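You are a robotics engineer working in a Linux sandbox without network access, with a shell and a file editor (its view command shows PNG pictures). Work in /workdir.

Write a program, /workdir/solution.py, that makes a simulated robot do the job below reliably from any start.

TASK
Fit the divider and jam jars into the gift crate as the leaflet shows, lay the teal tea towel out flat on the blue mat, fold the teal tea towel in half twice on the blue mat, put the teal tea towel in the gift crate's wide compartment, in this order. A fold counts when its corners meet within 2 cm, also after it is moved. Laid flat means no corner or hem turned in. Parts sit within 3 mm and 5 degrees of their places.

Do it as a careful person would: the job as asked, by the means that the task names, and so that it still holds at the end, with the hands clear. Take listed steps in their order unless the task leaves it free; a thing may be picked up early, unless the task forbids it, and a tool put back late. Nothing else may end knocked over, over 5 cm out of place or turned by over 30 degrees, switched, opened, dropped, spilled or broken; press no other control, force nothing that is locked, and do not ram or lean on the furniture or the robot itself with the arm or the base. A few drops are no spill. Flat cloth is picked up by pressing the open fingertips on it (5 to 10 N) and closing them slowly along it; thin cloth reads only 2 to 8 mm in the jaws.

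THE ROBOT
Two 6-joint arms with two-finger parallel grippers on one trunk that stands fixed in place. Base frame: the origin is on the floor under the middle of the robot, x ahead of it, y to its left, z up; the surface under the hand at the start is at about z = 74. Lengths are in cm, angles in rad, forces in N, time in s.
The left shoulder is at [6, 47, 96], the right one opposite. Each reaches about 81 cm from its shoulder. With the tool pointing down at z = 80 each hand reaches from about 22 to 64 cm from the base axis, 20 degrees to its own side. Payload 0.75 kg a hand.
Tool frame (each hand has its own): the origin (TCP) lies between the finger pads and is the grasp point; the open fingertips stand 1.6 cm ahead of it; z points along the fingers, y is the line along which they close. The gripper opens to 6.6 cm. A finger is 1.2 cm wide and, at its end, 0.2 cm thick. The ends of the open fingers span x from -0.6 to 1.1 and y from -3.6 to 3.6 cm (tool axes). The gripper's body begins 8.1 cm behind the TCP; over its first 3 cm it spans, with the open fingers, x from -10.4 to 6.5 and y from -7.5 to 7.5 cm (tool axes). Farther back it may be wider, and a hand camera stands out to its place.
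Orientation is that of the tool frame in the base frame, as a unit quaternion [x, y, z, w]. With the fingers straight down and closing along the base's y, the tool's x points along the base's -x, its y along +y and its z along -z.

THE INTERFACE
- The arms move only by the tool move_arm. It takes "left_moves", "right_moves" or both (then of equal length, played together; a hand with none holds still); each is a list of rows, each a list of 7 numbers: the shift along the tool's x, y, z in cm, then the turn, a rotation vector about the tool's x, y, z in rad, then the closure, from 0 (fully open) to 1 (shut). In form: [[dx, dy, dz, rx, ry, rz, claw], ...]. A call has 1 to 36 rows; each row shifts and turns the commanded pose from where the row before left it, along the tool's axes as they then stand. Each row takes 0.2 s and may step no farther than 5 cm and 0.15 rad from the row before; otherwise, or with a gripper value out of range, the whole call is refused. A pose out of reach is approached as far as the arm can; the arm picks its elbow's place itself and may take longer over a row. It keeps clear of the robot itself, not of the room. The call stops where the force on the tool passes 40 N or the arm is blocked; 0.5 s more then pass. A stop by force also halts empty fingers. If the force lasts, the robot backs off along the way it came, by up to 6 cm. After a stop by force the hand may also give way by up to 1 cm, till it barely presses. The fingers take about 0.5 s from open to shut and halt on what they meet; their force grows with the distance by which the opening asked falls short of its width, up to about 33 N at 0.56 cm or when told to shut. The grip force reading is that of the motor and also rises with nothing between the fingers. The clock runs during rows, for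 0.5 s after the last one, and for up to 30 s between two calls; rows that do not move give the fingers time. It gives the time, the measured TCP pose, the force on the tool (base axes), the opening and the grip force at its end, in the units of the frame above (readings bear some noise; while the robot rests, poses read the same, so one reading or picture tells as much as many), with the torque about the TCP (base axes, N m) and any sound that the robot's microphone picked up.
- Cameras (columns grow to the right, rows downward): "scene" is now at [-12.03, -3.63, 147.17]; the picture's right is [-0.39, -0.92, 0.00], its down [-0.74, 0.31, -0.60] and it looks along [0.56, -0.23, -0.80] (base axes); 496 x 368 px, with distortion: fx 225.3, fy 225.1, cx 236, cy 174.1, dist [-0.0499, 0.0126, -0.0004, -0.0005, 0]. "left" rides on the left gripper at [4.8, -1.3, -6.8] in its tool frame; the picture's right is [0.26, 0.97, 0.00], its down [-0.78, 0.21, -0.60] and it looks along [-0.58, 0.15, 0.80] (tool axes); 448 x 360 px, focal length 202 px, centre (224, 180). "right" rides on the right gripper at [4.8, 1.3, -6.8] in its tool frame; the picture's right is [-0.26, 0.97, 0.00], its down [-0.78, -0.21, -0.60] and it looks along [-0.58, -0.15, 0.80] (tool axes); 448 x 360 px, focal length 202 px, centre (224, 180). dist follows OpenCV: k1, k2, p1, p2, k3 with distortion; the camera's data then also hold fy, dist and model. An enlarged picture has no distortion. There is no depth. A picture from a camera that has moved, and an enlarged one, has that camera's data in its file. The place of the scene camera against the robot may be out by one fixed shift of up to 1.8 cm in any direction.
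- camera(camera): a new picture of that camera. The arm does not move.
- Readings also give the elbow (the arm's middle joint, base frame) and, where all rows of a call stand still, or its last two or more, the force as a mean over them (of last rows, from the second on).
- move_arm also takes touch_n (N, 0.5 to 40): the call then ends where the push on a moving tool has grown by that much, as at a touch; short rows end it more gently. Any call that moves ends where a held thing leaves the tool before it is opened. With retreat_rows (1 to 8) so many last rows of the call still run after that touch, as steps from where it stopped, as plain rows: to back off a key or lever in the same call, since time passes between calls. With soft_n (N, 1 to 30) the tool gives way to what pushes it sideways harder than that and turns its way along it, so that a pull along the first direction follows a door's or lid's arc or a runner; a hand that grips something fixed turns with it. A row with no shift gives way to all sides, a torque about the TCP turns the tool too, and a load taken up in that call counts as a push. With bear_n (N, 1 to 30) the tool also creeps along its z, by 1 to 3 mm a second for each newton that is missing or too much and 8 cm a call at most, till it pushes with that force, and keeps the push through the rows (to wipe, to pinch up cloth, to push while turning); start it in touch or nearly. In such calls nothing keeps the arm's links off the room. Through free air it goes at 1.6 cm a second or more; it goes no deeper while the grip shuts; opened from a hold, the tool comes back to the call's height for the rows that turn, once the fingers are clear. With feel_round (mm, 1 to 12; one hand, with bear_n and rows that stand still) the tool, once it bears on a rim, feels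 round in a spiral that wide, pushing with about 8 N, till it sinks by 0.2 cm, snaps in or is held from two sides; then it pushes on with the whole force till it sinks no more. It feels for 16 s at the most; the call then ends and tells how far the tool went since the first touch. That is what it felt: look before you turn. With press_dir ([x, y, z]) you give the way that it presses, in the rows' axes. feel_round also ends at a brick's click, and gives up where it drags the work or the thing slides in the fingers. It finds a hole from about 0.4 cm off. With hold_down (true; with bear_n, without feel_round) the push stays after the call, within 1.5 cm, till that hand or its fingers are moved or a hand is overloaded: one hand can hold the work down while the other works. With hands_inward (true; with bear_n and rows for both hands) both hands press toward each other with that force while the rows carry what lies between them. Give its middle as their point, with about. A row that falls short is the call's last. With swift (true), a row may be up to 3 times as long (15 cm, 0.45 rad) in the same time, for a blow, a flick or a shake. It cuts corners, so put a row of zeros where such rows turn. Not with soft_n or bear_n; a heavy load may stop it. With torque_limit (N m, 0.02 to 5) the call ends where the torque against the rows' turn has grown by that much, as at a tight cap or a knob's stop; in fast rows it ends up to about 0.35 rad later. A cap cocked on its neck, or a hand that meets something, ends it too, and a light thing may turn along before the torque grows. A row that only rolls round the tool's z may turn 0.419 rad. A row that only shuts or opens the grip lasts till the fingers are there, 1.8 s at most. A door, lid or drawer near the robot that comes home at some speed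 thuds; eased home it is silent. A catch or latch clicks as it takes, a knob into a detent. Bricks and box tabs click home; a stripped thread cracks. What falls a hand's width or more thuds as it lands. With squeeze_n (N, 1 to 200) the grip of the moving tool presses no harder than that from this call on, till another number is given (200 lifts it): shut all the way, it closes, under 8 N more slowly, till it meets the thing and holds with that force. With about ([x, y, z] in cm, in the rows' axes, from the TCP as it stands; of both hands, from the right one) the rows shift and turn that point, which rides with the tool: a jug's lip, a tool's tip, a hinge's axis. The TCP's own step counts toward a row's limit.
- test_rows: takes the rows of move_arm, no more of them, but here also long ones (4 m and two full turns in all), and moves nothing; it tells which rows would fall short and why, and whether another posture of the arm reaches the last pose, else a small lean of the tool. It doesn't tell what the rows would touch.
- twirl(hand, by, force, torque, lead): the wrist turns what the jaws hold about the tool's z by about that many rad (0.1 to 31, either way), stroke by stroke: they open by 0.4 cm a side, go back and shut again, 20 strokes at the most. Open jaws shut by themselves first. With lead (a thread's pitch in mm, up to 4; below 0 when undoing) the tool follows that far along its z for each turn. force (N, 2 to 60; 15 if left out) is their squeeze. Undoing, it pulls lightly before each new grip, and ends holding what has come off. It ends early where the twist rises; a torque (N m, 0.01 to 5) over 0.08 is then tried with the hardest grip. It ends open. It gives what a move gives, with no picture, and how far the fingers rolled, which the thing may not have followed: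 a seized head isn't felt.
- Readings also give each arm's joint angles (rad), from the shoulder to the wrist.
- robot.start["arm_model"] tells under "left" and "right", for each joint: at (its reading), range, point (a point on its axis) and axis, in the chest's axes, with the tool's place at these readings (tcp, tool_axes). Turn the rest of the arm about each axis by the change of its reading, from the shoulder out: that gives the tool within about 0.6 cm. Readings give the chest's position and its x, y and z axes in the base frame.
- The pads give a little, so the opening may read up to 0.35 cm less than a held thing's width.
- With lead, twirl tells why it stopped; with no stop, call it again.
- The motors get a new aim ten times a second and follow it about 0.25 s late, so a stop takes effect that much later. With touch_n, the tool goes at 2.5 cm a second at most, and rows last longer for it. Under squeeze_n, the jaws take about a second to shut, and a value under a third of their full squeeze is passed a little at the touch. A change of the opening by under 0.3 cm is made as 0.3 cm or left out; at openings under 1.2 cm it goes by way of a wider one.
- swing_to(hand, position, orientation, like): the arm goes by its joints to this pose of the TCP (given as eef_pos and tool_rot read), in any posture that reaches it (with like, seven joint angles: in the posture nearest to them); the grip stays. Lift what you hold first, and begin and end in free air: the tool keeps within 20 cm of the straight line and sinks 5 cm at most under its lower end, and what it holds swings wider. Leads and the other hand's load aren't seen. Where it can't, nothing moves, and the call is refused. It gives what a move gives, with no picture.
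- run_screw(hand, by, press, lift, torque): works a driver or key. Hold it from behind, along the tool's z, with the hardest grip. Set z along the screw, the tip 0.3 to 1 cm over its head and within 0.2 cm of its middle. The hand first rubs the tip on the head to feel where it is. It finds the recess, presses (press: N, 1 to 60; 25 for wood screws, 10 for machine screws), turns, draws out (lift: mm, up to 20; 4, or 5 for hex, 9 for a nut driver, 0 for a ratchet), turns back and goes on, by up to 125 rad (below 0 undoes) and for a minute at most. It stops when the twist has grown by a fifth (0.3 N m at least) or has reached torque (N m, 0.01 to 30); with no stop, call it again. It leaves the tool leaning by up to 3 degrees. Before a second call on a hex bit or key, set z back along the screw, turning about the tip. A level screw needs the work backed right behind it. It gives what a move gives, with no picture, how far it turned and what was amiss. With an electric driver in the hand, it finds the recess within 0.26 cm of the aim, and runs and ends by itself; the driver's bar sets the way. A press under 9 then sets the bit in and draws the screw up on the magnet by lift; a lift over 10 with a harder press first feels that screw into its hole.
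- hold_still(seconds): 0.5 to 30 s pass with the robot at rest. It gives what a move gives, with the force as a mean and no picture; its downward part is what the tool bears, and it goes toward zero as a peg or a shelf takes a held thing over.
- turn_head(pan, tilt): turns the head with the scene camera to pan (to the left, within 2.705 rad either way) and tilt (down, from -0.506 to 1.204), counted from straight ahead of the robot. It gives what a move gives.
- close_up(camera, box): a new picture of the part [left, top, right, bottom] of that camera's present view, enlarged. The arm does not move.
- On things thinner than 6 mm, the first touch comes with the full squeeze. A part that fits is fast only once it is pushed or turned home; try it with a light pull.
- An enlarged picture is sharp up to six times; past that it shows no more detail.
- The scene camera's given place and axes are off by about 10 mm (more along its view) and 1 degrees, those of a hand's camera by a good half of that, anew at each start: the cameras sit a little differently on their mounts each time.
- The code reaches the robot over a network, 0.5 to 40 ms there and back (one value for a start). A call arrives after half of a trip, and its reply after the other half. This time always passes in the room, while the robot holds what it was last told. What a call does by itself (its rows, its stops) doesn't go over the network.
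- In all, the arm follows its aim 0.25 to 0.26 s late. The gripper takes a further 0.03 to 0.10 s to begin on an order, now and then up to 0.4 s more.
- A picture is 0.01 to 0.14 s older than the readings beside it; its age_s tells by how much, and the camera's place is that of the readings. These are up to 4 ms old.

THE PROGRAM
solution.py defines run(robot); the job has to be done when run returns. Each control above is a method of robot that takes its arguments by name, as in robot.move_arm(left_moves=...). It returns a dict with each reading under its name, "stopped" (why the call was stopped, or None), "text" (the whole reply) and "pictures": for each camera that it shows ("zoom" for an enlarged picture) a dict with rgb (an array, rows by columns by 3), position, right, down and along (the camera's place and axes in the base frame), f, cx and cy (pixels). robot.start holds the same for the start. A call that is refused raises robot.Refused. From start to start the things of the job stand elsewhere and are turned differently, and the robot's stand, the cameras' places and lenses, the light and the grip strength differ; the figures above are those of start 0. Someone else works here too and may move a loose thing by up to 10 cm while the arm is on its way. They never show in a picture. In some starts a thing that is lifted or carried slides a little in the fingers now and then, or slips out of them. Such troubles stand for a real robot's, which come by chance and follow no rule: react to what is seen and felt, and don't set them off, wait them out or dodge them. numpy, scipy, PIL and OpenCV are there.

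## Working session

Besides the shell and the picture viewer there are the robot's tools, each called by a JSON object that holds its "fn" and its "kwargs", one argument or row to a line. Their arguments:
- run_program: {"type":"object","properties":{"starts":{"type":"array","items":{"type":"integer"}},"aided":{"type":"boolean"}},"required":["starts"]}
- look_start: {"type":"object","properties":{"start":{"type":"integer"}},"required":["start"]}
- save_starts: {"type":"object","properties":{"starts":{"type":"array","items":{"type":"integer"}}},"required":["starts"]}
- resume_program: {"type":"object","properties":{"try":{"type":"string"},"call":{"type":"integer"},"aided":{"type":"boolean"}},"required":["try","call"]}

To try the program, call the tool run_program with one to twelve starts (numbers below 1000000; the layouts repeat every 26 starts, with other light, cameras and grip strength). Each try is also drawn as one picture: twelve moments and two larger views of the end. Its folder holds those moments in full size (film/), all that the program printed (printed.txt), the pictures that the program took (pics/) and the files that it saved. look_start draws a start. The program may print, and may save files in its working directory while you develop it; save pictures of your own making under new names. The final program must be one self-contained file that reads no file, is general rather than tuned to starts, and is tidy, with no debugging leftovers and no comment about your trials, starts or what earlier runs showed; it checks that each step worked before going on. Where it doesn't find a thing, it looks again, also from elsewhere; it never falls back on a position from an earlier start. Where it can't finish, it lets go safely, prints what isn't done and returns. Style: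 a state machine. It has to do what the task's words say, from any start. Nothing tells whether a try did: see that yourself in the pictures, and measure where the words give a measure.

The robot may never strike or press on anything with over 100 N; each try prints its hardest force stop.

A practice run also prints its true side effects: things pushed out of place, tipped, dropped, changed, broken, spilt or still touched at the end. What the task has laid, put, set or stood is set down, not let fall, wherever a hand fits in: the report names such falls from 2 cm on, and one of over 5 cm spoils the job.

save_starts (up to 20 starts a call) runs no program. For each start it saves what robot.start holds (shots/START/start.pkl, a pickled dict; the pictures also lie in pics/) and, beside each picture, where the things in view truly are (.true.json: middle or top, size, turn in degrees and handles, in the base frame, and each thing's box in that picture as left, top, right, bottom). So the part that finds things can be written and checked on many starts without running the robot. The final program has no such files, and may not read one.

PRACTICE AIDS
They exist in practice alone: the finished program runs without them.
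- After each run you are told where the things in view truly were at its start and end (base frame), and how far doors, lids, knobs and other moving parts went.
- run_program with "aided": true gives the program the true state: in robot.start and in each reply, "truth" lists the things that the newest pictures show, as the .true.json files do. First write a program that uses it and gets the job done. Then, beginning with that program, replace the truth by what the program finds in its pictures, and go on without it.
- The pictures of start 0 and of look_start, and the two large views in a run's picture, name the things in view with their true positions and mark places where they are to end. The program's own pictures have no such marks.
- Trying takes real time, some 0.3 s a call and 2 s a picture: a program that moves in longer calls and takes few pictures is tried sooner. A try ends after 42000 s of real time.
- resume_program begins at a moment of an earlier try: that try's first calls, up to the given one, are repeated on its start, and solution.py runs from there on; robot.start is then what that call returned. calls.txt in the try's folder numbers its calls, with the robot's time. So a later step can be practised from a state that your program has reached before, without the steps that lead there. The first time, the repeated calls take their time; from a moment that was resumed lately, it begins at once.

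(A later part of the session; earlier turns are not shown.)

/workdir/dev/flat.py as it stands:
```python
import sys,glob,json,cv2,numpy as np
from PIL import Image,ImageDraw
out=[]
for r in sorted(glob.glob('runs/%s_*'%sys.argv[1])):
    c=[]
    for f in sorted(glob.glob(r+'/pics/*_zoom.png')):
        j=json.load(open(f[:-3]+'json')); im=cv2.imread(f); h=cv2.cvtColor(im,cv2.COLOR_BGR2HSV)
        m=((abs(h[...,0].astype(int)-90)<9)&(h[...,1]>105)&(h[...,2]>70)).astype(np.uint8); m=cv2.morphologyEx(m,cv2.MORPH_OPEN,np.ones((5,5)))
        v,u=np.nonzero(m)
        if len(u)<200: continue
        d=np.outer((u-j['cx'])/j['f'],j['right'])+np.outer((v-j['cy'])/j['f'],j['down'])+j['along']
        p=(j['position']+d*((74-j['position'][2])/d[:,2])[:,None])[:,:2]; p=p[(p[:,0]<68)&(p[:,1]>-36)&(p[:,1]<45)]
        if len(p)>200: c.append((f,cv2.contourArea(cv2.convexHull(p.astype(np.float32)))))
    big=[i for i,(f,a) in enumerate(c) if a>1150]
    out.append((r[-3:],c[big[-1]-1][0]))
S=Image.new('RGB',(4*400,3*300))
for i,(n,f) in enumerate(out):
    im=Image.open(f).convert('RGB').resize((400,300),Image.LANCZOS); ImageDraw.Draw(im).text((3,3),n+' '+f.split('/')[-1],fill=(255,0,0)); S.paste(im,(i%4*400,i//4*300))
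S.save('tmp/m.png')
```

```bash
cd /workdir && cat src/70_folder.py
```

```text
# ---------------------------------------------------------------- handling the towel

EMPTY, FOUR_LAYERS = 0.07, 0.395
EASY_REACH, FAR_REACH = 54.5, 63.0
LANDING = ((-1.5, 4.5), (0.5, 2.6), (0.4, 1.6), (0, 0.5))
STROKE_ROLL = 0.02
FOLD_INSET, CARRY_INSET = 6.0, 5.5
OVERHANG, WIPE_LAG = 2.4, 1.0
RIGHTWARD = np.array([0.0, -1.0])
SCOOP = ((1.3, 0.2, 0.25, 6), (3, 2, 0.6, 6), (3.2, 0.4, 0.7, 5.5), (3, 0.3, 0.8, 4.5))


def lean_of(pose):
    return float(np.arccos(np.clip(-pose.R[2, 2], -1, 1)))


def holds_cloth(arm):
    return arm.claw > 0.99 and arm.width > EMPTY


def lowest_edge(pose):
    """Where along the tool's x the fingertips bear on the mat."""
    return float(np.interp(pose.R[2, 0], [-0.06, 0.06], [1.1, -0.6]))


def routes_of(stops):
    """Turns a series of {arm: pose} into {arm: poses}."""
    stops = list(stops)
    return {arm: [stop[arm] for stop in stops] for arm in stops[0]}


class CornerGrip:
    """A way to pinch a corner. The outer fingertip starts at `start` from its tip and sweeps along `inward`, which
    is a mix of the corner's two edges."""

    def __init__(self, arm, corner, mix, side):
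        self.arm, self.tip, self.inward = arm, corner.p, unit(mix @ corner.sides)
        self.start, self.bite = (1.7 - 0.7 * np.array(mix)) @ corner.sides, 4.0 if all(mix) else 4.5
        self.yaw = heading(self.inward) + side * np.pi / 2
        self.cost = None

    def spot(self, tip, spin):
        return tip + rot_z(spin)[:2, :2] @ (self.start + self.bite * self.inward)


class Folder(Packer):
    """Spreads and folds the towel. Heights are those of the fingertips over the mat."""

    def __init__(self, robot):
        super().__init__(robot)
        self.cloth = self.fetched = None

    # -- looking

    def survey_towel(self):
        self.park()
        centre, half = np.array([47.0, -5.0]), np.array([30.0, 60.0])
        self.cloth = self.search(lambda view: find_cloth(view, self.mat, centre, half), centre, half)
        if self.cloth is None:
            raise Retry("the towel is not in view")
        self.sight_cloth(*self.cloth.surroundings())
        return self.cloth

    def sight_cloth(self, centre, half):
        cloth = find_cloth(self.survey(centre, half), self.mat, centre, half)
        if cloth is None:
            raise Retry("the towel is not where it was")
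        self.cloth = cloth

    def teal_on_mat(self, points):
        """Which points of a raster on the mat show teal."""
        low, high = points.min(axis=(0, 1)), points.max(axis=(0, 1))
        return teal_at(self.survey((low + high) / 2, np.maximum((high - low) / 2, 12)), at(points, CLOTH_Z))

    def table_edge(self, x):
        """The y at which the table ends to the left of the mat: there the picture falls off to the darker floor."""
        centre, half = (x, self.mat[1] + MAT_HALF[1] + 20), (8, 14)
        view, points = self.survey(centre, half), plan_points(centre, half, 0.1)
        red = np.median(view.sample(view.rgb[..., 0], view.project(at(points, TABLE_Z))), axis=0)
        return points[0, ndimage.gaussian_filter1d(red, 2, order=1).argmin(), 1]

    def check_unmoved(self):
        outside = ndimage.distance_transform_edt(~self.cloth.mask & ~self.cloth.teal) * Cloth.PITCH > 0.8
        strayed = np.sum(opened(self.teal_on_mat(self.cloth.points), 2) & outside) * Cloth.PITCH ** 2
        dbg('  strayed %.1f' % strayed)  # DBG
        if strayed > 8:
            raise Retry("the towel is not where it was")

    # -- poses

    def tool(self, arm, xy, height, yaw, lean=(0.0, 0.0), level=False):
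        """The pose that has the fingertips at this place, pitched about the closing line if something is in its way."""
        for pitch in sorted(np.linspace(-0.25, 0.25, 11), key=abs):
            pose = arm.reach(at(xy, CLOTH_Z + height), yaw, lean + pitch * along(yaw), level, 0.08 if height < 1 else 0.03)
            if pose and self.is_clear(pose):
                return pose.raised(-lowest_edge(pose) * pose.R[2, 0])
        raise Retry("the towel is out of reach")

    def blade(self, arm, xy, height, inward, roll, width):
        """The pose, rolled back from `inward`, that has the lower fingertip at this place."""
        tip = at(xy, CLOTH_Z + height) + at(inward * np.cos(roll), np.sin(roll)) * width / 2
        yaw = heading(across(inward) * np.sign(across(inward)[0]))
        for lean in np.arange(0, 0.5, 0.02):
            R = turn(np.cross(at(inward, 0), UP) * roll) @ pointing_down(yaw, lean * along(yaw))
            pose = Pose(tip - FINGERTIP * R[:, 2], R)
            if arm.margin(pose) > 0.04 and arm.inverse(pose)[2] > 0.9 and self.is_clear(pose):
                return pose.raised(-lowest_edge(pose) * R[2, 0])
        raise Retry("the towel is out of reach")

    def held_corner(self, grip, tip, height, spin):
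        """The tool's pose with the pinched corner's tip over `tip`, turned by `spin` from how it lay."""
        return self.tool(grip.arm, grip.spot(tip, spin), height, grip.yaw + spin, level=height < 3)

    def room_to_crate(self, points):
        return np.max(np.abs(self.crate.inv()(at(points, TABLE_Z))[:, :2]) - CRATE_HALF, axis=1).min()

    def corner_grips(self, arm, corner, stops, mixes):
        """The grips that can pinch the corner and take it through the stops (tip, height, spin), the best first."""
        stops, options = [(corner.p, 0, 0), *stops], []
        for (rank, mix), side in itertools.product(enumerate(mixes), (-1, 1)):
            grip = CornerGrip(arm, corner, mix, side)
            try:
                first = self.held_corner(grip, *stops[0])
                grip.start = grip.start - 0.6 * lowest_edge(first) * first.R[:2, 0]
                poses = [self.held_corner(grip, *stop) for stop in stops]
            except Retry:
                continue
            rolls = np.array([arm.inverse(pose)[5] for pose in poses])
            fingers = corner.p + grip.start + np.outer(np.arange(-1.5, grip.bite + 2), grip.inward)
            if (lean_of(poses[0]) < 0.6 and np.all(np.abs(np.diff(rolls + [spin for *_, spin in stops])) < np.pi)
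                    and self.room_to_crate(fingers) > 1.5):
                grip.cost = 0.4 * rank + lean_of(poses[0]) + 0.5 * lean_of(poses[-1]) + 0.01 * np.abs(rolls).max()
                options.append(grip)
        return sorted(options, key=lambda grip: grip.cost)

    # -- gripping

    def stroke(self, stops, openings, force, leave=1.5 * UP):
        """Presses the fingertips on the cloth and takes them through the stops ({arm: pose}) and their openings."""
        first, rows, wait = stops[0], {}, 7
        self.move({arm: [pose.raised(9), pose.raised(3)] for arm, pose in first.items()}, opening=openings[0])
        if not any(map(holds_cloth, self.arms)):
            self.check_unmoved()
        self.move({arm: [pose.raised(0.9)] for arm, pose in first.items()}, step=1.0)
        for arm, poses in routes_of([first] * wait + stops).items():
            lead = first[arm].R.T @ arm.command.R
            rows[arm] = arm.rows([Pose(arm.command.p + pose.p - first[arm].p, pose.R @ lead) for pose in poses],
                                 map(claw_for, [openings[0]] * wait + list(openings)))
        self.send(rows, bear_n=force, press_dir=np.mean([arm.command.R.T @ -UP for arm in rows], axis=0).tolist())
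        for arm, pose in stops[-1].items():
            dbg('pinch', arm.side, arm.width, arm.pose.p - pose.p, 'lean %.2f' % lean_of(first[arm]))  # DBG
            self.jump(arm, pose.shifted(leave))
            dbg_hand(self, arm)  # DBG

    def wipe(self, pulls, count=14):
        """Slides the cloth over the mat under the fingertips; `pulls` is {arm: (spot, shift)}."""

        def route(arm, spot, shift):
            path = np.linspace(spot, spot + shift, count)
            return first_that_works(lambda yaw: [self.tool(arm, xy, 0, yaw, level=True) for xy in path],
                                    heading(spot - arm.shoulder[:2]) + np.array([0, 2.7, -2.7]))

        routes = [route(arm, *pull) for arm, pull in pulls.items()]
        self.stroke([dict(zip(pulls, poses)) for poses in zip(*routes)], [1.5] * count, 3)

    def close_on(self, poses_at, opening, force):
        """Shuts the fingers slowly along the cloth; poses_at gives {arm: pose} for an opening."""
        openings = opening * np.r_[np.linspace(1, 0, 15), 0, 0]
        self.stroke([poses_at(width) for width in openings], openings, force)

    def pinch(self, grip):
        """The inner fingertip stays put, a hair higher than the outer one, which sweeps the corner toward it."""
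        meeting = self.held_corner(grip, grip.tip, 0, 0)

        def poses_at(width):
            roll = 0.05 / max(width, 1.5)
            R = turn(np.cross(at(grip.inward, 0), UP) * roll) @ meeting.R
            return {grip.arm: Pose(meeting(FINGERTIP * UP) + at(-grip.inward, roll) * width / 2 - FINGERTIP * R[:, 2], R)}

        self.close_on(poses_at, grip.bite, 5)
        return grip.arm.width > EMPTY

    def pinch_corner(self, grip):
        """A pinch that misses may shift the corner, so it is looked for again before a wider one."""
        for grip.bite in grip.bite + np.array([0, 1.5, 0.7]):
            if self.pinch(grip):
                break
            self.park(grip.arm)
            self.sight_cloth(*self.cloth.surroundings())
            grip.tip = self.cloth.corner_near(grip.tip).p
        self.check_cloth(grip.arm)

    def pin(self, arm, spot, away):
        """Holds the cloth down with the shut fingers, the hand leaning back toward `away` and its own shoulder."""
        leans = [-0.8 * unit(away + share * unit(arm.shoulder[:2] - spot)) for share in (0, 0.5, 1, 2, 10)]
        axes = [pointing_down(heading(across(lean) * np.sign(across(lean)[0])), lean) for lean in leans]
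        for spot in spot + np.outer(np.arange(0, 7), away):
            pose = max((Pose(at(spot, CLOTH_Z) - FINGERTIP * R[:, 2], R) for R in axes), key=lambda p: min(arm.margin(p), 0.3))
            if arm.margin(pose) > 0.02:
                break
        else:
            raise Retry("the towel is out of reach")
        self.go(arm, pose.shifted(at(8 * away, 9)), pose.raised(3), opening=0)
        self.go(arm, pose.raised(1.2), step=0.6)
        self.press(arm, 3, np.zeros((8, 3)), [0] * 8, hold_down=True)
        dbg('pinch pin', arm.tip - at(spot, TABLE_Z), 'margin %.2f' % arm.margin(pose))  # DBG

    def unpin(self, arm, away):
        self.go(arm, arm.pose.raised(3), arm.pose.shifted(at(15 * away, 12)), step=1.5, free=False)
        self.jump(arm, arm.pose)
        self.park(arm)

    def glide(self, arm, pose, *keys):
        """Takes the hand evenly through pose(*key) for these keys, whose last number is the fingers' opening."""
        keys = [*np.concatenate([np.linspace(a, b, 7)[1:] for a, b in zip(keys, keys[1:])]), keys[-1]]
        self.send({arm: arm.rows(arm.commands([pose(*key) for key in keys]), [claw_for(key[-1]) for key in keys])})

    def take_hems(self, arm, helper, near, far, inward, thinnest):
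        """Scoops the lower finger under all layers of the folded towel's end, next to the crease at the corner `far`,
        where they stand highest, slides it toward the free corners and shuts. The helper pins the towel meanwhile.
        If what the fingers hold is too thin for four layers, they draw out again."""
        nearward, aside = unit(near - far), dist(near, far) - CARRY_INSET

        def pose(aside, depth, height, roll, width):
            return self.blade(arm, far + depth * inward + aside * nearward, height, inward, roll, width)

        scoop, ready, shut = [(1.5, *key) for key in SCOOP], (aside, 3.7, 0.3, 0.8, 4.5), (aside, 3.7, 0.6, 0.8, 0)
        self.stroke([{arm: pose(1.5, depth, 0, 0.25, 6)} for depth in np.linspace(-1.2, 1, 9)], [6] * 9, 2, at(0.3 * inward, 0.2))
        self.glide(arm, pose, *scoop)
        dbg_hand(self, arm, 'scooped')  # DBG
        self.pin(helper, far + 8.5 * inward + 2.5 * nearward, inward)
        self.glide(arm, pose, *np.linspace(scoop[-1], (aside, *SCOOP[-1]), 3), ready)
        self.glide(arm, pose, ready, shut)
        dbg('pinch', arm.width, arm.tip); dbg_hand(self, arm, 'shut'); dbg_towel(self, 'held', False)  # DBG
        if arm.width < thinnest:
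            self.glide(arm, pose, shut, ready, (aside, -2, 0.3, 0.8, 4.5), (aside, -3, 6, 0.6, 4.5))
        self.unpin(helper, inward)
        self.check_cloth(arm)

    def check_cloth(self, *arms):
        if not all(map(holds_cloth, arms)):
            raise Retry("the towel is not in the fingers")

    def draw(self, routes, step):
        """Moves the hands that hold the towel."""
        self.move(routes, step=step)
        self.check_cloth(*routes)

    def lift_end(self, arm, poses, corner, outward):
        """Lifts the gripped end of the folded towel; if a layer of its free corner stays on the mat, it is laid back."""
        start = arm.pose
        self.draw({arm: poses}, 1.5)
        patch = corner + plan_points((1.8, 2.5), (1, 1.5), 0.2) @ [-outward, along(0)]
        share = self.teal_on_mat(patch).mean()
        dbg('  behind %.2f' % share); dbg_towel(self, 'lifted', False); dbg_hand(self, arm)  # DBG
        if share > 0.08:
            self.draw({arm: [*poses[-2::-1], start]}, 1.0)
            self.slip_off([arm], outward, 5.5)
            raise Retry("the fingers missed a layer of the towel")

    def settle(self):
        """Lets the hanging cloth stop swinging."""
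        self.note(self.robot.hold_still(seconds=1.5))
        dbg_towel(self, 'hang')  # DBG

    def slip_off(self, arms, way, length=4.0):
        """Opens the fingers with the lower one staying put, and draws that one out from under the cloth."""
        shares, rows = np.linspace(0, 1, 6)[1:], {}
        for arm in arms:
            lift = arm.command.R[:, 1] * np.sign(arm.command.R[:, 1] @ at(-way, 1))
            rows[arm] = arm.rows([arm.command.shifted(1.25 * lift * t) for t in shares], map(claw_for, 2.5 * shares))
        self.send(rows)
        path = [at(out * way, up) for out, up in ((length - 1.5, 0.8), (length, 3), (length, 8))]
        self.move({arm: [arm.within_reach(arm.pose.shifted(shift)) for shift in path] for arm in arms}, step=1.0)

    def smooth_out(self, *grips):
        """Opens the fingers on the mat so that the outer ones stroke the pinched pleats flat and draw the hem taut."""
        shares = np.r_[np.zeros(6), np.linspace(0, 1, 13)[1:], 1]
        middle, rows = np.mean([grip.arm.tip for grip in grips], axis=0), {}
        for grip in grips:
            arm, opening = grip.arm, min(FULL_OPENING, grip.bite + 1.5)
            outward = -along(heading(grip.inward) + arm.yaw - grip.yaw)
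            stroke = at(outward * (opening / 2 + 0.5) + 0.02 * (arm.tip - middle)[:2], 0)
            tilted = Pose(arm.command.p, turn(np.cross(UP, at(outward, 0)) * STROKE_ROLL) @ arm.command.R)
            rows[arm] = arm.rows([tilted.shifted(stroke * t) for t in shares], map(claw_for, opening * shares))
< truncated lines 288-312 >
...4)
        self.go(arm, arm.pose.raised(4))

    def draw_nearer(self, arm, corner):
        """Wipes the cloth next to a corner that is out of reach toward the shoulder."""
        spots = self.cloth.points[ndimage.distance_transform_edt(self.cloth.mask) * Cloth.PITCH > 2]
        beyond = np.maximum(np.linalg.norm(spots - arm.shoulder[:2], axis=1) - FAR_REACH, 0)
        spot = spots[np.argmin(np.linalg.norm(spots - corner.p, axis=1) + 10 * beyond)]
        self.wipe({arm: (spot, unit(arm.shoulder[:2] - spot) * min(8, dist(corner.p, arm.shoulder[:2]) + 2 - FAR_REACH))})

    def lay_plans(self, first, second, place, way):
        """Grips and stops for lifting the towel by two corners and laying it down along x (`way` is 1) or back.
        Its lower hem is dragged a little first, so that no corner gets tucked under."""
        drop, start = TOWEL[1] - 5, np.clip(place[0] - way * 19, 25, 57)
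        end = place[0] + TOWEL[1] / 2 - 1.5 if way > 0 else min(place[0] - TOWEL[1] / 2 + 1.5, start - 29.5)
        chord, options = heading(second.p - first.p), []
        for corner, side in ((first, -1), (second, 1)):
            spin = wrap(way * np.pi / 2 - chord) + wrap(chord + np.pi / 2 + side * np.pi / 4 - heading(corner.inward))
            y = place[1] + way * side * (TOWEL[0] / 2 + 0.2)
            lift = [(corner.p + t * ((start, y) - corner.p), height, t * spin)
                    for t, height in ((0.05, 8), (0.5, 22), (1, drop + 3))]
            lay = [((x, y), height, spin) for x, height in (
                (start, drop), (end - way * 20, drop - 2.5), (end - way * 11, drop / 2),
                *((end + way * x, height) for x, height in LANDING))]
            grips = self.corner_grips(self.left if way * side > 0 else self.right, corner, lift + lay,
                                      [(0, 1)[::side], (1, 1)])
            options.append([(grip, lift, lay) for grip in grips])
        return sorted(itertools.product(*options), key=lambda plan: sum(grip.cost for grip, _, _ in plan))

    def has_room(self, plan):
        """Whether the grippers' bodies stay well apart while they pinch their corners."""
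        first, second = (self.held_corner(grip, grip.tip, 0, 0)(np.r_[HAND_BODY, HAND_BODY - 6 * UP]) for grip, _, _ in plan)
        dbg('  test gap %.1f' % np.linalg.norm(first[:, None] - second, axis=-1).min())  # DBG
        return np.linalg.norm(first[:, None] - second, axis=-1).min() > 4.5

    def lay_out(self, plan):
        for grip, _, _ in plan:
            self.pinch_corner(grip)
        self.draw({grip.arm: [self.held_corner(grip, *stop) for stop in lift] for grip, lift, _ in plan}, 2.5)
        self.settle()
        self.draw({grip.arm: [self.held_corner(grip, *stop) for stop in lay] for grip, _, lay in plan}, 1.5)
        dbg_towel(self, 'laid'); [dbg_hand(self, grip.arm) for grip, _, _ in plan]  # DBG
        self.smooth_out(*(grip for grip, _, _ in plan))

    def free_place(self):
        """Where the towel's middle is to lie, its long side along y: on the mat and clear of the crate."""
        corners = QUADRANTS * CRATE_HALF
        rim = self.crate(at(np.linspace(corners, np.roll(corners, 1, axis=0), 30).reshape(-1, 2), 0))
        x = min(45.0, self.mat[0] + 3)
        edge = rim[np.abs(rim[:, 0] - x) < TOWEL[1] / 2 + 2, 1].max(initial=-np.inf)
        tightest = edge + 0.8 + TOWEL[0] / 2
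        return np.array([x, max(np.clip(max(-2, tightest + 1.2), self.mat[1] - 2.5, self.mat[1] + 2.5), tightest)])

    def corner_pairs(self):
        """Pairs of corners that seem to share a long edge, the likeliest first; the cloth lies to the left of it."""
        corners, pairs = self.cloth.corners(), []
        for first, second in itertools.permutations(corners, 2):
            run = {c: (c.index - first.index) % len(self.cloth.outline) * Cloth.STEP for c in corners}
            skipped = max([c.score for c in corners if 0 < run[c] < run[second]], default=0)
            score = (first.score + second.score + 0.1 * (first.hems[1] == second.hems[0]) - max(skipped - 0.4, 0)
                     - 0.03 * max(0, 30 - run[second], run[second] - 49) - 0.012 * max(0, 42 - run[second]))
            if not 30 < run[second] < min(35, 1.12 * dist(first.p, second.p)):
                pairs.append((score + 0.4 * (self.fetched is not None and dist(first.p, self.fetched) < 3), first, second))
        return sorted(pairs, key=lambda pair: -pair[0])

    def spread_further(self):
        """Lays the towel out by two corners, or first brings one of them within reach or away from the other."""
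        pairs, self.fetched = self.corner_pairs()[:4], None
        for _, first, second in pairs:
            way = 1 if along(heading(second.p - first.p) - 0.9)[0] > 0 else -1
            shoulder, x = self.right.shoulder[:2], np.clip(first.p[0] + 1, 31, 37)
            if way > 0 and first.p[0] < 50 and dist(first.p, shoulder) > EASY_REACH + 3:
                y = shoulder[1] + np.sqrt(EASY_REACH ** 2 - (x - shoulder[0]) ** 2)
                return self.slide_corner(self.left, first, np.array([x, y]))
            plans = self.lay_plans(first, second, self.free_place(), way)
            for plan in filter(self.has_room, plans):
                return self.lay_out(plan)
            if plans and dist(first.p, second.p) < 28:
                return self.slide_corner(plans[0][0][0].arm, first, np.array([max(30, first.p[0] - 4), first.p[1] - 6 * way]))
            if not plans and way > 0 and dist(second.p, self.left.shoulder[:2]) > FAR_REACH:
                return self.draw_nearer(self.left, second)
        raise Retry("no two corners of the towel are within reach")

    def lying(self):
        """The cloth's middle, the way along it to the right, and its size."""
        pose, size = self.cloth.rectangle()
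        return pose.p[:2], along(pose.yaw) * -np.sign(np.sin(pose.yaw)), size

    def pull_taut(self):
        """Wipes the corners of the worse long edge apart and outward, which unrolls its hem and flattens humps."""
        middle, way = self.cloth.rectangle(TOWEL)[0].p[:2], self.lying()[1]
        axes = np.array([way, across(way)])

        def flaw(side):
            edge = middle + np.linspace((-1, side), (1, side), 40) * TOWEL / 2 @ axes
            return np.linalg.norm(edge[:, None] - self.cloth.outline, axis=-1).min(axis=1).max()

        side, pulls = max((-1, 1), key=flaw), {}
        for arm, end, corner in zip(self.arms, (-1, 1), self.cloth.quad(way)[:, (side + 1) // 2]):
            outward = axes * [[end], [side]]
            lack = np.maximum(TOWEL / 2 - outward @ (corner - middle), 0)
            pulls[arm] = corner - (2.2, 1.2) @ outward, (lack + (1.1, 0.5)) @ outward
        self.wipe(pulls)

    def unroll_corner(self):
        """Wipes the cloth inward from a corner that is tucked under, so that it rolls out."""
        crease, inward, width = self.cloth.dog_ears()[0]
        self.wipe({self.left if inward[1] < 0 else self.right: (crease + (3 + width / 2) * inward, 0.85 * width * inward)}, 20)

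    # -- folding

    def fold_lengthwise(self):
        """Lifts the towel by the middles of its short edges, so that it hangs doubled, and lays it down hems first."""
        left, right = self.cloth.quad(self.lying()[1]).mean(axis=1)
        middle, way = (left + right) / 2, unit(right - left)

        def plan(option):
            flip, y = option

            def hands(middle, height, way=(0.0, -1.0), trail=0.0, stretch=0.15):
                half = np.multiply(way, dist(left, right) / 2 - 1.6 + stretch)
                return {arm: self.tool(arm, middle + side * half, height, heading(way) + yaw, -trail * across(way), True)
                        for arm, side, yaw in zip(self.arms, (-1, 1), (0, flip))}

            return hands(middle, 0, way, stretch=0), [hands(middle, 7, way), hands(middle, 17.5, way), hands((24, y), 17.5)], [
                hands((x, y), height, trail=trail) for x, height, trail in (
                    (24, 15.5, 0), (32.5, 12.5, 0.05), (38.75, 6.5, 0.3), (43, 2.5, 0.5), (45, 0.8, 0.5))]

        gather, lift, lay = first_that_works(plan, list(itertools.product((np.pi, 0), self.free_place()[1] + np.arange(6))))
        self.close_on(lambda _: gather, 5, 6)
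        self.check_cloth(*self.arms)
        self.draw(routes_of(lift), 2.5)
        self.settle()
        self.draw(routes_of(lay), 1.5)
        dbg_towel(self, 'down')  # DBG
        self.slip_off(self.arms, along(0))

    def overhang(self, edge):
        """Slides the strip to the left till its end juts over the table's edge; the hand ends beyond that."""
        middle, way, size = self.lying()
        arm, end = self.left, self.cloth.quad(way)[0].mean(axis=0)
        shift = np.array([0, edge + OVERHANG + WIPE_LAG - end[1]])
        self.wipe({arm: (end + (OVERHANG + 2.5) * way, shift)}, 27)
        self.go(arm, arm.pose.raised(6), self.blade(arm, (end[0], edge + 8), 5, RIGHTWARD, 1.2, 4), opening=4)
        self.sight_cloth(middle + shift, size[::-1] / 2 + 6)
        dbg_towel(self, 'over', False); dbg_cloth(self); dbg('  edge', round(edge, 2), self.mat, self.cloth.quad(self.lying()[1]).ravel())  # DBG

    def take_overhang(self, x, edge, jut):
        """Takes the jutting end by its faces. The lower finger rises under the drooping hem and goes outward with it;
        if the hem curls up in the grip, it tries again from farther out."""
        arm, under = self.left, (0.7, -3, 4.5)

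        def pose(out, height, width):
            return self.blade(arm, (x, edge + out), height, RIGHTWARD, 1.2, width)

        for out in max(0.9, jut - 1.35) + np.array([0, 0.3, 0.6]):
            self.go(arm, pose(7, 2, 4.5), pose(5, *under[1:]), pose(*under), step=1.0, opening=4.5)
            self.glide(arm, pose, under, (out, -0.4, 3), (out, -0.1, 0))
            dbg('pinch', arm.width, arm.tip, 'jut %.1f' % jut); dbg_hand(self, arm, 'shut'); dbg_towel(self, 'held', False)  # DBG
            if EMPTY < arm.width < 0.6:
                return
            self.glide(arm, pose, (out, -0.1, 0), (out, -2, 4.5), (6, -2, 4.5))
        raise Retry("the towel's end is not in the fingers")

    def fold_crosswise(self):
        """Rolls the strip's left end over onto its right one, which may creep meanwhile and so is sighted again."""
        arm, height, (middle, _, size) = self.left, 5.0, self.lying()
        edge = self.table_edge(middle[0])
        self.overhang(edge)
        way = self.lying()[1]
        corner, hem = self.cloth.quad(way)[1, 0], np.outer(np.arange(1, 5, 0.5), across(way))
        corner = corner + self.cloth.reach_along(corner + hem, way) * way
        near, corner[0] = self.cloth.near_side(edge - 2), self.cloth.near_side(corner[1] + 4)
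        self.take_overhang(near + FOLD_INSET, edge, corner[1] + size[0] - edge)
        start = arm.tip[:2]
        inset, bite = start[0] - near, size[0] - (corner - start) @ way
        end = corner + (inset + 0.1) * across(way) - (bite + 0.9) * way
        dbg('  near %.2f' % near, corner)  # DBG
        self.draw({arm: [self.blade(arm, start, 1, way, 0.8, 0), self.tool(arm, start + way, 2, heading(across(way)))]}, 1.5)
        dbg_hand(self, arm); dbg_towel(self, 'dragged', False); dbg('  inset %.1f lip %.1f' % (inset, bite), way)  # DBG

        def roll_to(stops, step):
            self.draw({arm: [self.tool(arm, xy, z, heading(across(way)), -trail * way) for xy, z, trail in stops]}, step)

        roll_to([(start + 1.5 * way, 0.7 * height, 0.2), (start + 5 * way, height, 0.5), (start + 15 * way, height, 0.5),
                 (end - 10 * way, height, 0.4), (end - 4 * way, height, 0.3)], 1.5)
        self.sight_cloth(corner + inset * across(way), (14, 14))
        end = end + self.cloth.reach_along(corner + hem, way) * way
        dbg_towel(self, 'rolled', False); dbg_cloth(self); dbg('  crept', end, arm.tip)  # DBG
        roll_to([(end - 1.8 * way, height, 0.3), (end, 1.2, 0.3)], 1.0)
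        dbg_towel(self, 'down'); dbg_hand(self, arm)  # DBG
        self.slip_off([arm], way)

    # -- stowing

    def too_far_left(self):
        """By how much the folded towel juts over the mat's left edge or lies beyond the right hand's reach."""
        y = self.cloth.outline[:, 1]
        return max(y.max() - self.mat[1] - MAT_HALF[1], y.min() + 2)

    def slide_right(self):
        way = self.lying()[1]
        spot = self.cloth.quad(way)[1].mean(axis=0) - 4.5 * way
        self.wipe({self.left: (spot, (self.too_far_left() + 1.5 + WIPE_LAG) * RIGHTWARD)}, 20)

    def stow_plan(self, offset):
        """Tool poses that lay the hanging towel along the wide compartment, and the way they lead. The towel's middle
        hangs `offset` cm toward the tool's yaw from the fingers."""
        arm, plans = self.right, []
        for side, facing in itertools.product((-1, 1), repeat=2):
            way = side * self.crate.R[:2, 1]
            try:
                poses = [self.tool(arm, self.crate([WIDE_X - facing * offset, side * y, 0]), CRATE_FLOOR + height,
                                   heading(facing * self.crate.R[:2, 0]), -trail * way) for y, height, trail in (
                    (-14, 30, 0), (-14, 23, 0), (-11, 19, 0), (-9, 17, 0), (-2, 9.5, 0.1), (5, 3, 0.2), (7, 1.2, 0.2))]
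            except Retry:
                continue
            plans.append((abs(arm.inverse(poses[0])[5]) + 2 * (side == facing), poses, way))
        if not plans:
            raise Retry("the wide compartment is out of reach")
        return min(plans, key=lambda plan: plan[0])[1:]

    def stow(self, thinnest):
        arm, way = self.right, self.lying()[1]
        near, far = self.cloth.quad(way)[1]
        (hang, *lay), onward = self.stow_plan(dist(near, far) / 2 - CARRY_INSET - 0.7)
        self.take_hems(arm, self.left, near, far, -way, thinnest)
        lift = [self.tool(arm, arm.tip[:2] - back * way, height, heading(across(way)))
                for back, height in ((0.5, 3.5), (4, 5.5), (6, 12), (10, 22), (10, 30))]
        self.lift_end(arm, lift[:2], near, way)
        self.draw({arm: [*lift[2:], hang]}, 1.5)
        self.settle()
        self.draw({arm: lay}, 1.2)
        dbg_towel(self, 'down'); dbg_hand(self, arm)  # DBG
        self.slip_off([arm], onward)

    def shows_stowed_towel(self, view):
        """Whether the towel lies smooth in the wide compartment, with nothing of it over the rim."""
        pitch = 0.2
        points = plan_points((WIDE_X, 0), WIDE_HALF + 6, pitch)
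        outside = np.any(np.abs(points - (WIDE_X, 0)) > WIDE_HALF + 0.6, axis=-1)
        on_floor, on_rim = (teal_at(view, self.crate(at(points, z))) for z in (CRATE_FLOOR + 0.5, CRATE_RIM))
        dbg('stowed? %.0f %.1f %.3f' % (on_floor.sum() * 0.04, opened(on_rim & outside, 1).sum() * 0.04, rumpled_share(on_floor, pitch)))  # DBG
        return (on_floor.sum() * pitch ** 2 > 110 and opened(on_rim & outside, 1).sum() * pitch ** 2 < 4
                and rumpled_share(on_floor, pitch) < 0.07)
```

```bash
cd /workdir && cat dev/ps.py; cat dev/ends.py; cat src/90_main.py; python3 dev/ends.py 290
```

```text
import sys,glob
from PIL import Image,ImageDraw
run,cols,sc=sys.argv[1],int(sys.argv[2]),float(sys.argv[3])
fs=[glob.glob(f'/workdir/runs/{run}/pics/{int(n):03d}_*.png')[0] for n in sys.argv[4:]]
W,H=int(448*sc),int(350*sc)
S=Image.new('RGB',(cols*W,((len(fs)+cols-1)//cols)*H))
for i,f in enumerate(fs):
    im=Image.open(f).convert('RGB').resize((W,H),Image.LANCZOS); ImageDraw.Draw(im).text((3,3),f.split('/')[-1],fill=(255,255,0)); S.paste(im,(i%cols*W,i//cols*H))
S.save('/workdir/tmp/m.png')
import sys,glob,numpy as np
from PIL import Image,ImageDraw
runs=sorted(glob.glob('/workdir/runs/'+sys.argv[1]+'_*'))
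W,H=400,320
S=Image.new('RGB',(4*W,((len(runs)+3)//4)*H))
for i,r in enumerate(runs):
    im=Image.open(r+'/film.png').convert('RGB').crop((1125,450,1225,530)).resize((W,H),Image.LANCZOS)
    ImageDraw.Draw(im).text((3,3),r.split('start')[1],fill=(255,0,0)); S.paste(im,(i%4*W,i//4*H))
S.save('/workdir/tmp/m.png')


# ---------------------------------------------------------------- the job

STEPS = ("fit the divider", "fit the jars", "lay the towel out flat", "fold the towel", "fold the towel again",
         "put the towel in the crate")

# state: (how often it may be entered, the state that follows when it runs into trouble)
STATES = {"set_up": (3, "set_up"),
          "leaflet": (3, "leaflet"),
          "check_crate": (36, "check_crate"),
          "place_divider": (8, "check_crate"),
          "check_divider": (16, "check_crate"),
          "stand_divider": (6, "check_crate"),
          "place_jars": (12, "check_crate"),
          "check_strays": (16, "check_crate"),
          "drag_jar": (6, "check_crate"),
          "stand_jar": (8, "check_crate"),
          "check_towel": (45, "check_towel"),
          "spread": (9, "check_towel"),
          "untuck": (18, "check_towel"),
          "smooth": (27, "check_towel"),
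          "first_fold": (3, "check_towel"),
          "second_fold": (4, "check_towel"),
          "slide_back": (4, "check_towel"),
          "put_away": (5, "check_towel"),
          "check_packed": (3, "check_packed")}


class Job(Folder):
    """The state machine. The checking states look at what has been done so far and name the step that is due."""

    def __init__(self, robot):
        super().__init__(robot)
        self.visits, self.done, self.smoothings, self.divider_seated = dict.fromkeys(STATES, 0), 0, 0, False

    def may_enter(self, state):
        return self.visits[state] < STATES[state][0]

    def due(self, done, state):
        self.done = done
        return state

    def set_up(self):
        self.park(opening=FULL_OPENING)
        self.aim_head((-0.05, -0.15, 0.05)[self.visits["set_up"] - 1])
        for arm in self.arms:
            self.calibrate(arm)
            self.park(arm)
        self.recentre()
        return "leaflet"

    def leaflet(self):
        self.read_plan()
        return "check_crate"

    def check_crate(self):
        self.survey_crate()
        self.divider_fitted = self.divider_seated and in_slots(self.divider)
        if not self.divider_fitted:
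            return self.due(0, "place_divider" if self.divider and not self.visits["place_divider"] else "check_divider")
        self.strays = [colour for colour in self.plan if colour in self.strays or colour not in self.lids]
        if self.strays or self.loose_jars():
            return self.due(1, "check_strays" if self.strays else "place_jars")
        return self.due(2, "check_towel")

    def place_divider(self):
        self.fit_divider()
        self.divider_seated = True
        return "check_crate"

    def check_divider(self):
        self.sight_divider()
        self.divider_seated = in_slots(self.divider)
        if self.divider_seated:
            return "check_crate"
        leans, crowded = self.divider.tilt > 0.25, self.room_beside_divider(0) < 4.6
        return "stand_divider" if self.divider.tilt < 1 and (leans or crowded) else "place_divider"

    def stand_divider(self):
        self.right_divider()
        return "check_crate"

    def place_jars(self):
        for colour in self.loose_jars():
            if colour not in self.strays:
                self.strays.append(colour)
                self.fit_jar(colour)
                self.strays.remove(colour)
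        return "check_crate"

    def check_strays(self):
        """A stray is a jar that is missing or gave trouble. One that lies on the floor waits for the standing ones."""
        for colour in self.strays:
            self.sight_jar(colour)
        self.strays = sorted((c for c in self.strays if not stands(self.lids[c])), key=lambda c: -self.lids[c].p[2])
        if not self.strays:
            return "place_jars"
        lid = self.lids[self.strays[0]]
        if lies_on_floor(lid) and len(self.loose_jars()) > len(self.strays):
            return "place_jars"
        return "drag_jar" if lies_on_floor(lid) and np.linalg.norm(way_off_walls(lid)) > 1.3 else "stand_jar"

    def drag_jar(self):
        self.drag_off_walls(self.strays[0])
        return "check_crate"

    def stand_jar(self):
        self.stand_up(self.strays[0])
        return "check_crate"

    def check_towel(self):
        cloth = self.survey_towel()
        if self.done >= 4 and cloth.is_folded(2):
            return self.due(5, "slide_back" if self.too_far_left() > 0 else "put_away")
        if self.done >= 3 and cloth.is_folded(1):
            return self.due(4, "second_fold")
        tucked = bool(cloth.dog_ears())
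        if cloth.is_flat(short=0.8 + 0.25 * self.smoothings, uneven=1.2 + 0.15 * self.smoothings) and not tucked:
            return self.due(3, "first_fold")
        if cloth.is_flat(short=4.5, uneven=4.5) and self.smoothings < 3 - tucked:
            return self.due(2, "untuck" if tucked else "smooth")
        return self.due(2, "spread")

    def spread(self):
        self.smoothings = 0
        self.spread_further()
        return "check_towel"

    def untuck(self):
        self.unroll_corner()
        self.survey_towel()
        return "smooth"

    def smooth(self):
        self.smoothings += 1
        self.pull_taut()
        return "check_towel"

    def first_fold(self):
        self.fold_lengthwise()
        return "check_towel"

    def second_fold(self):
        self.fold_crosswise()
        return "check_towel"

    def slide_back(self):
        self.slide_right()
        return "check_towel"

    def put_away(self):
        self.survey_crate()
        self.stow(thinnest=FOUR_LAYERS - 0.02 * self.visits["put_away"])
        return "check_packed"

    def check_packed(self):
        self.park()
        self.survey_crate()
        stowed = self.search(self.shows_stowed_towel, self.crate.p[:2], (20, 20), (TABLE_Z, TABLE_Z + LID_TOP))
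        dbg_crate(self)  # DBG
        return self.due(1 if self.loose_jars() else 6 if stowed else 5, None)

    def let_go_safely(self):
        if self.held:
            self.follow_crate()
            self.put_back()
        elif self.done >= 2:
            self.put_cloth_down()

    def insist(self, action):
        for _ in range(3):
            try:
                return action()
            except (Retry, self.robot.Refused) as trouble:
                print(trouble)

    def work(self):
        state, troubles = "set_up", 0
        state = getattr(self, 'first_state', state)  # DBG
        while state and self.may_enter(state) and troubles < 5:
            dbg_state(self, state)  # DBG
            if state == getattr(self, 'until', 0): return  # DBG
            self.visits[state] += 1
            try:
                state, troubles = getattr(self, state)(), 0
            except (Retry, self.robot.Refused) as trouble:
                print(f"{state}: {trouble}")
                dbg('RETRY', state, trouble)  # DBG
                if getattr(self, 'once', 0): return  # DBG
                self.insist(self.let_go_safely)
                state, troubles = STATES[state][1], troubles + 1
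        self.insist(lambda: self.park(opening=FULL_OPENING))
        print("Not done: " + ", ".join(STEPS[self.done:]) if self.done < len(STEPS) else "Done.")


def run(robot):
    Job(robot).work()
```

View /workdir/tmp/m.png

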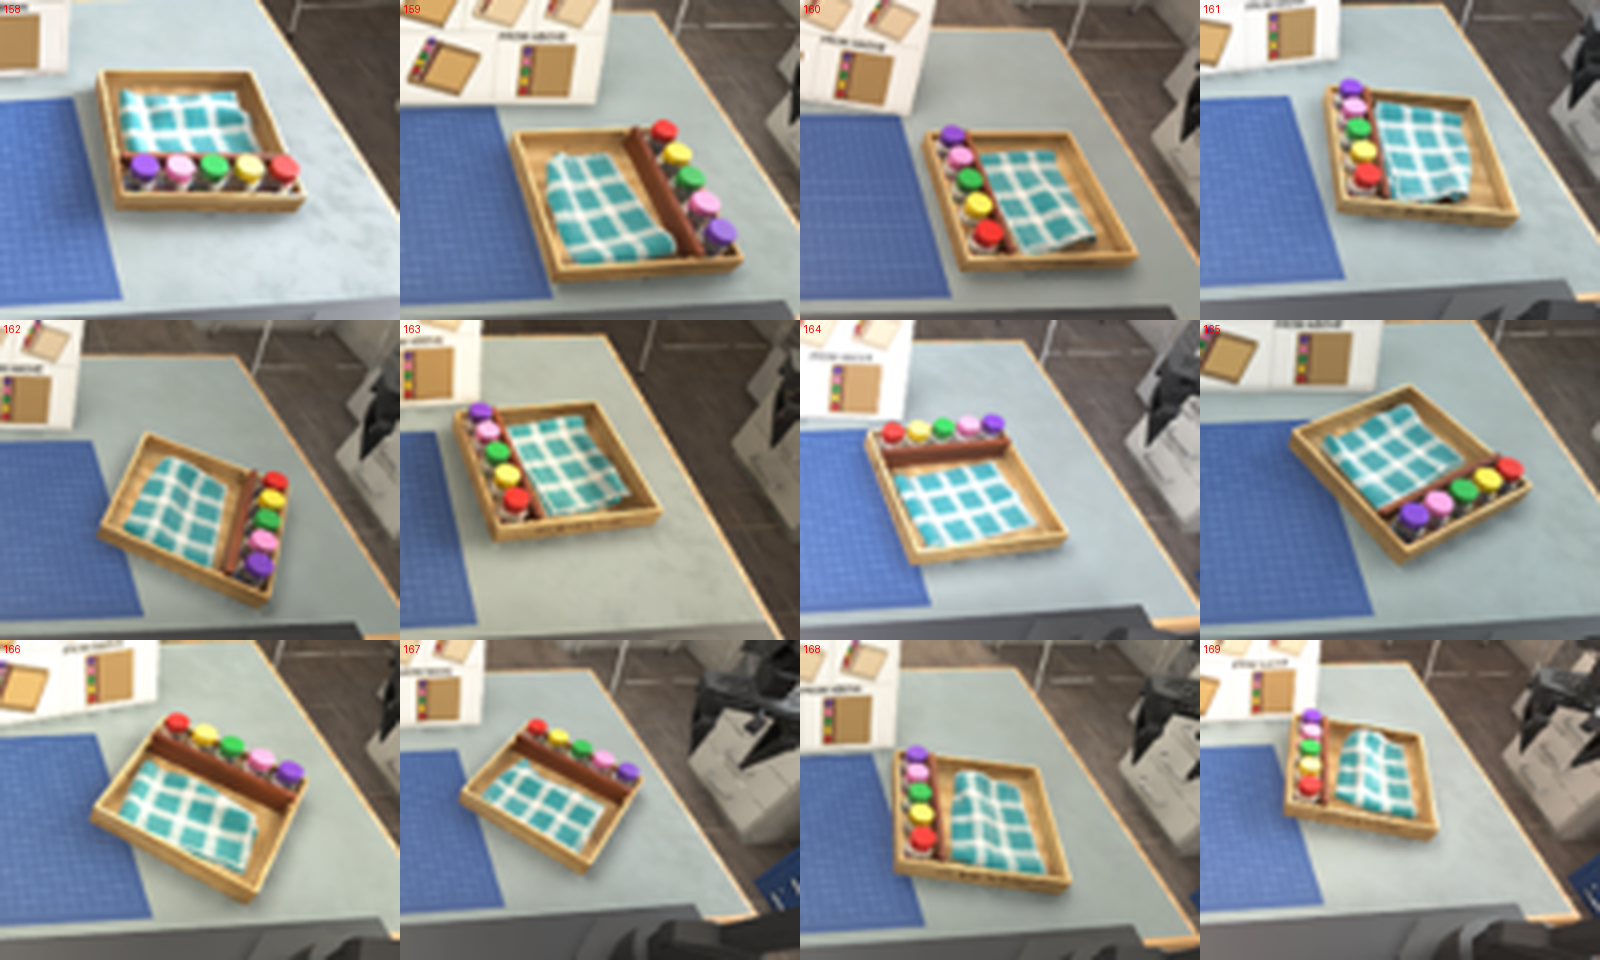

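```bash
cd /workdir && python3 dev/flat.py 290; cp tmp/m.png tmp/m_flat.png; python3 dev/ps.py 290_start161 3 1.15 285 286 294 297 298 317 318 320 338 348 349 350; ls runs/290_start161/film
```

```text
00_0s.png
01_19s.png
02_51s.png
03_86s.png
04_110s.png
05_140s.png
06_176s.png
07_219s.png
08_272s.png
09_370s.png
10_464s.png
11_549s.png
```

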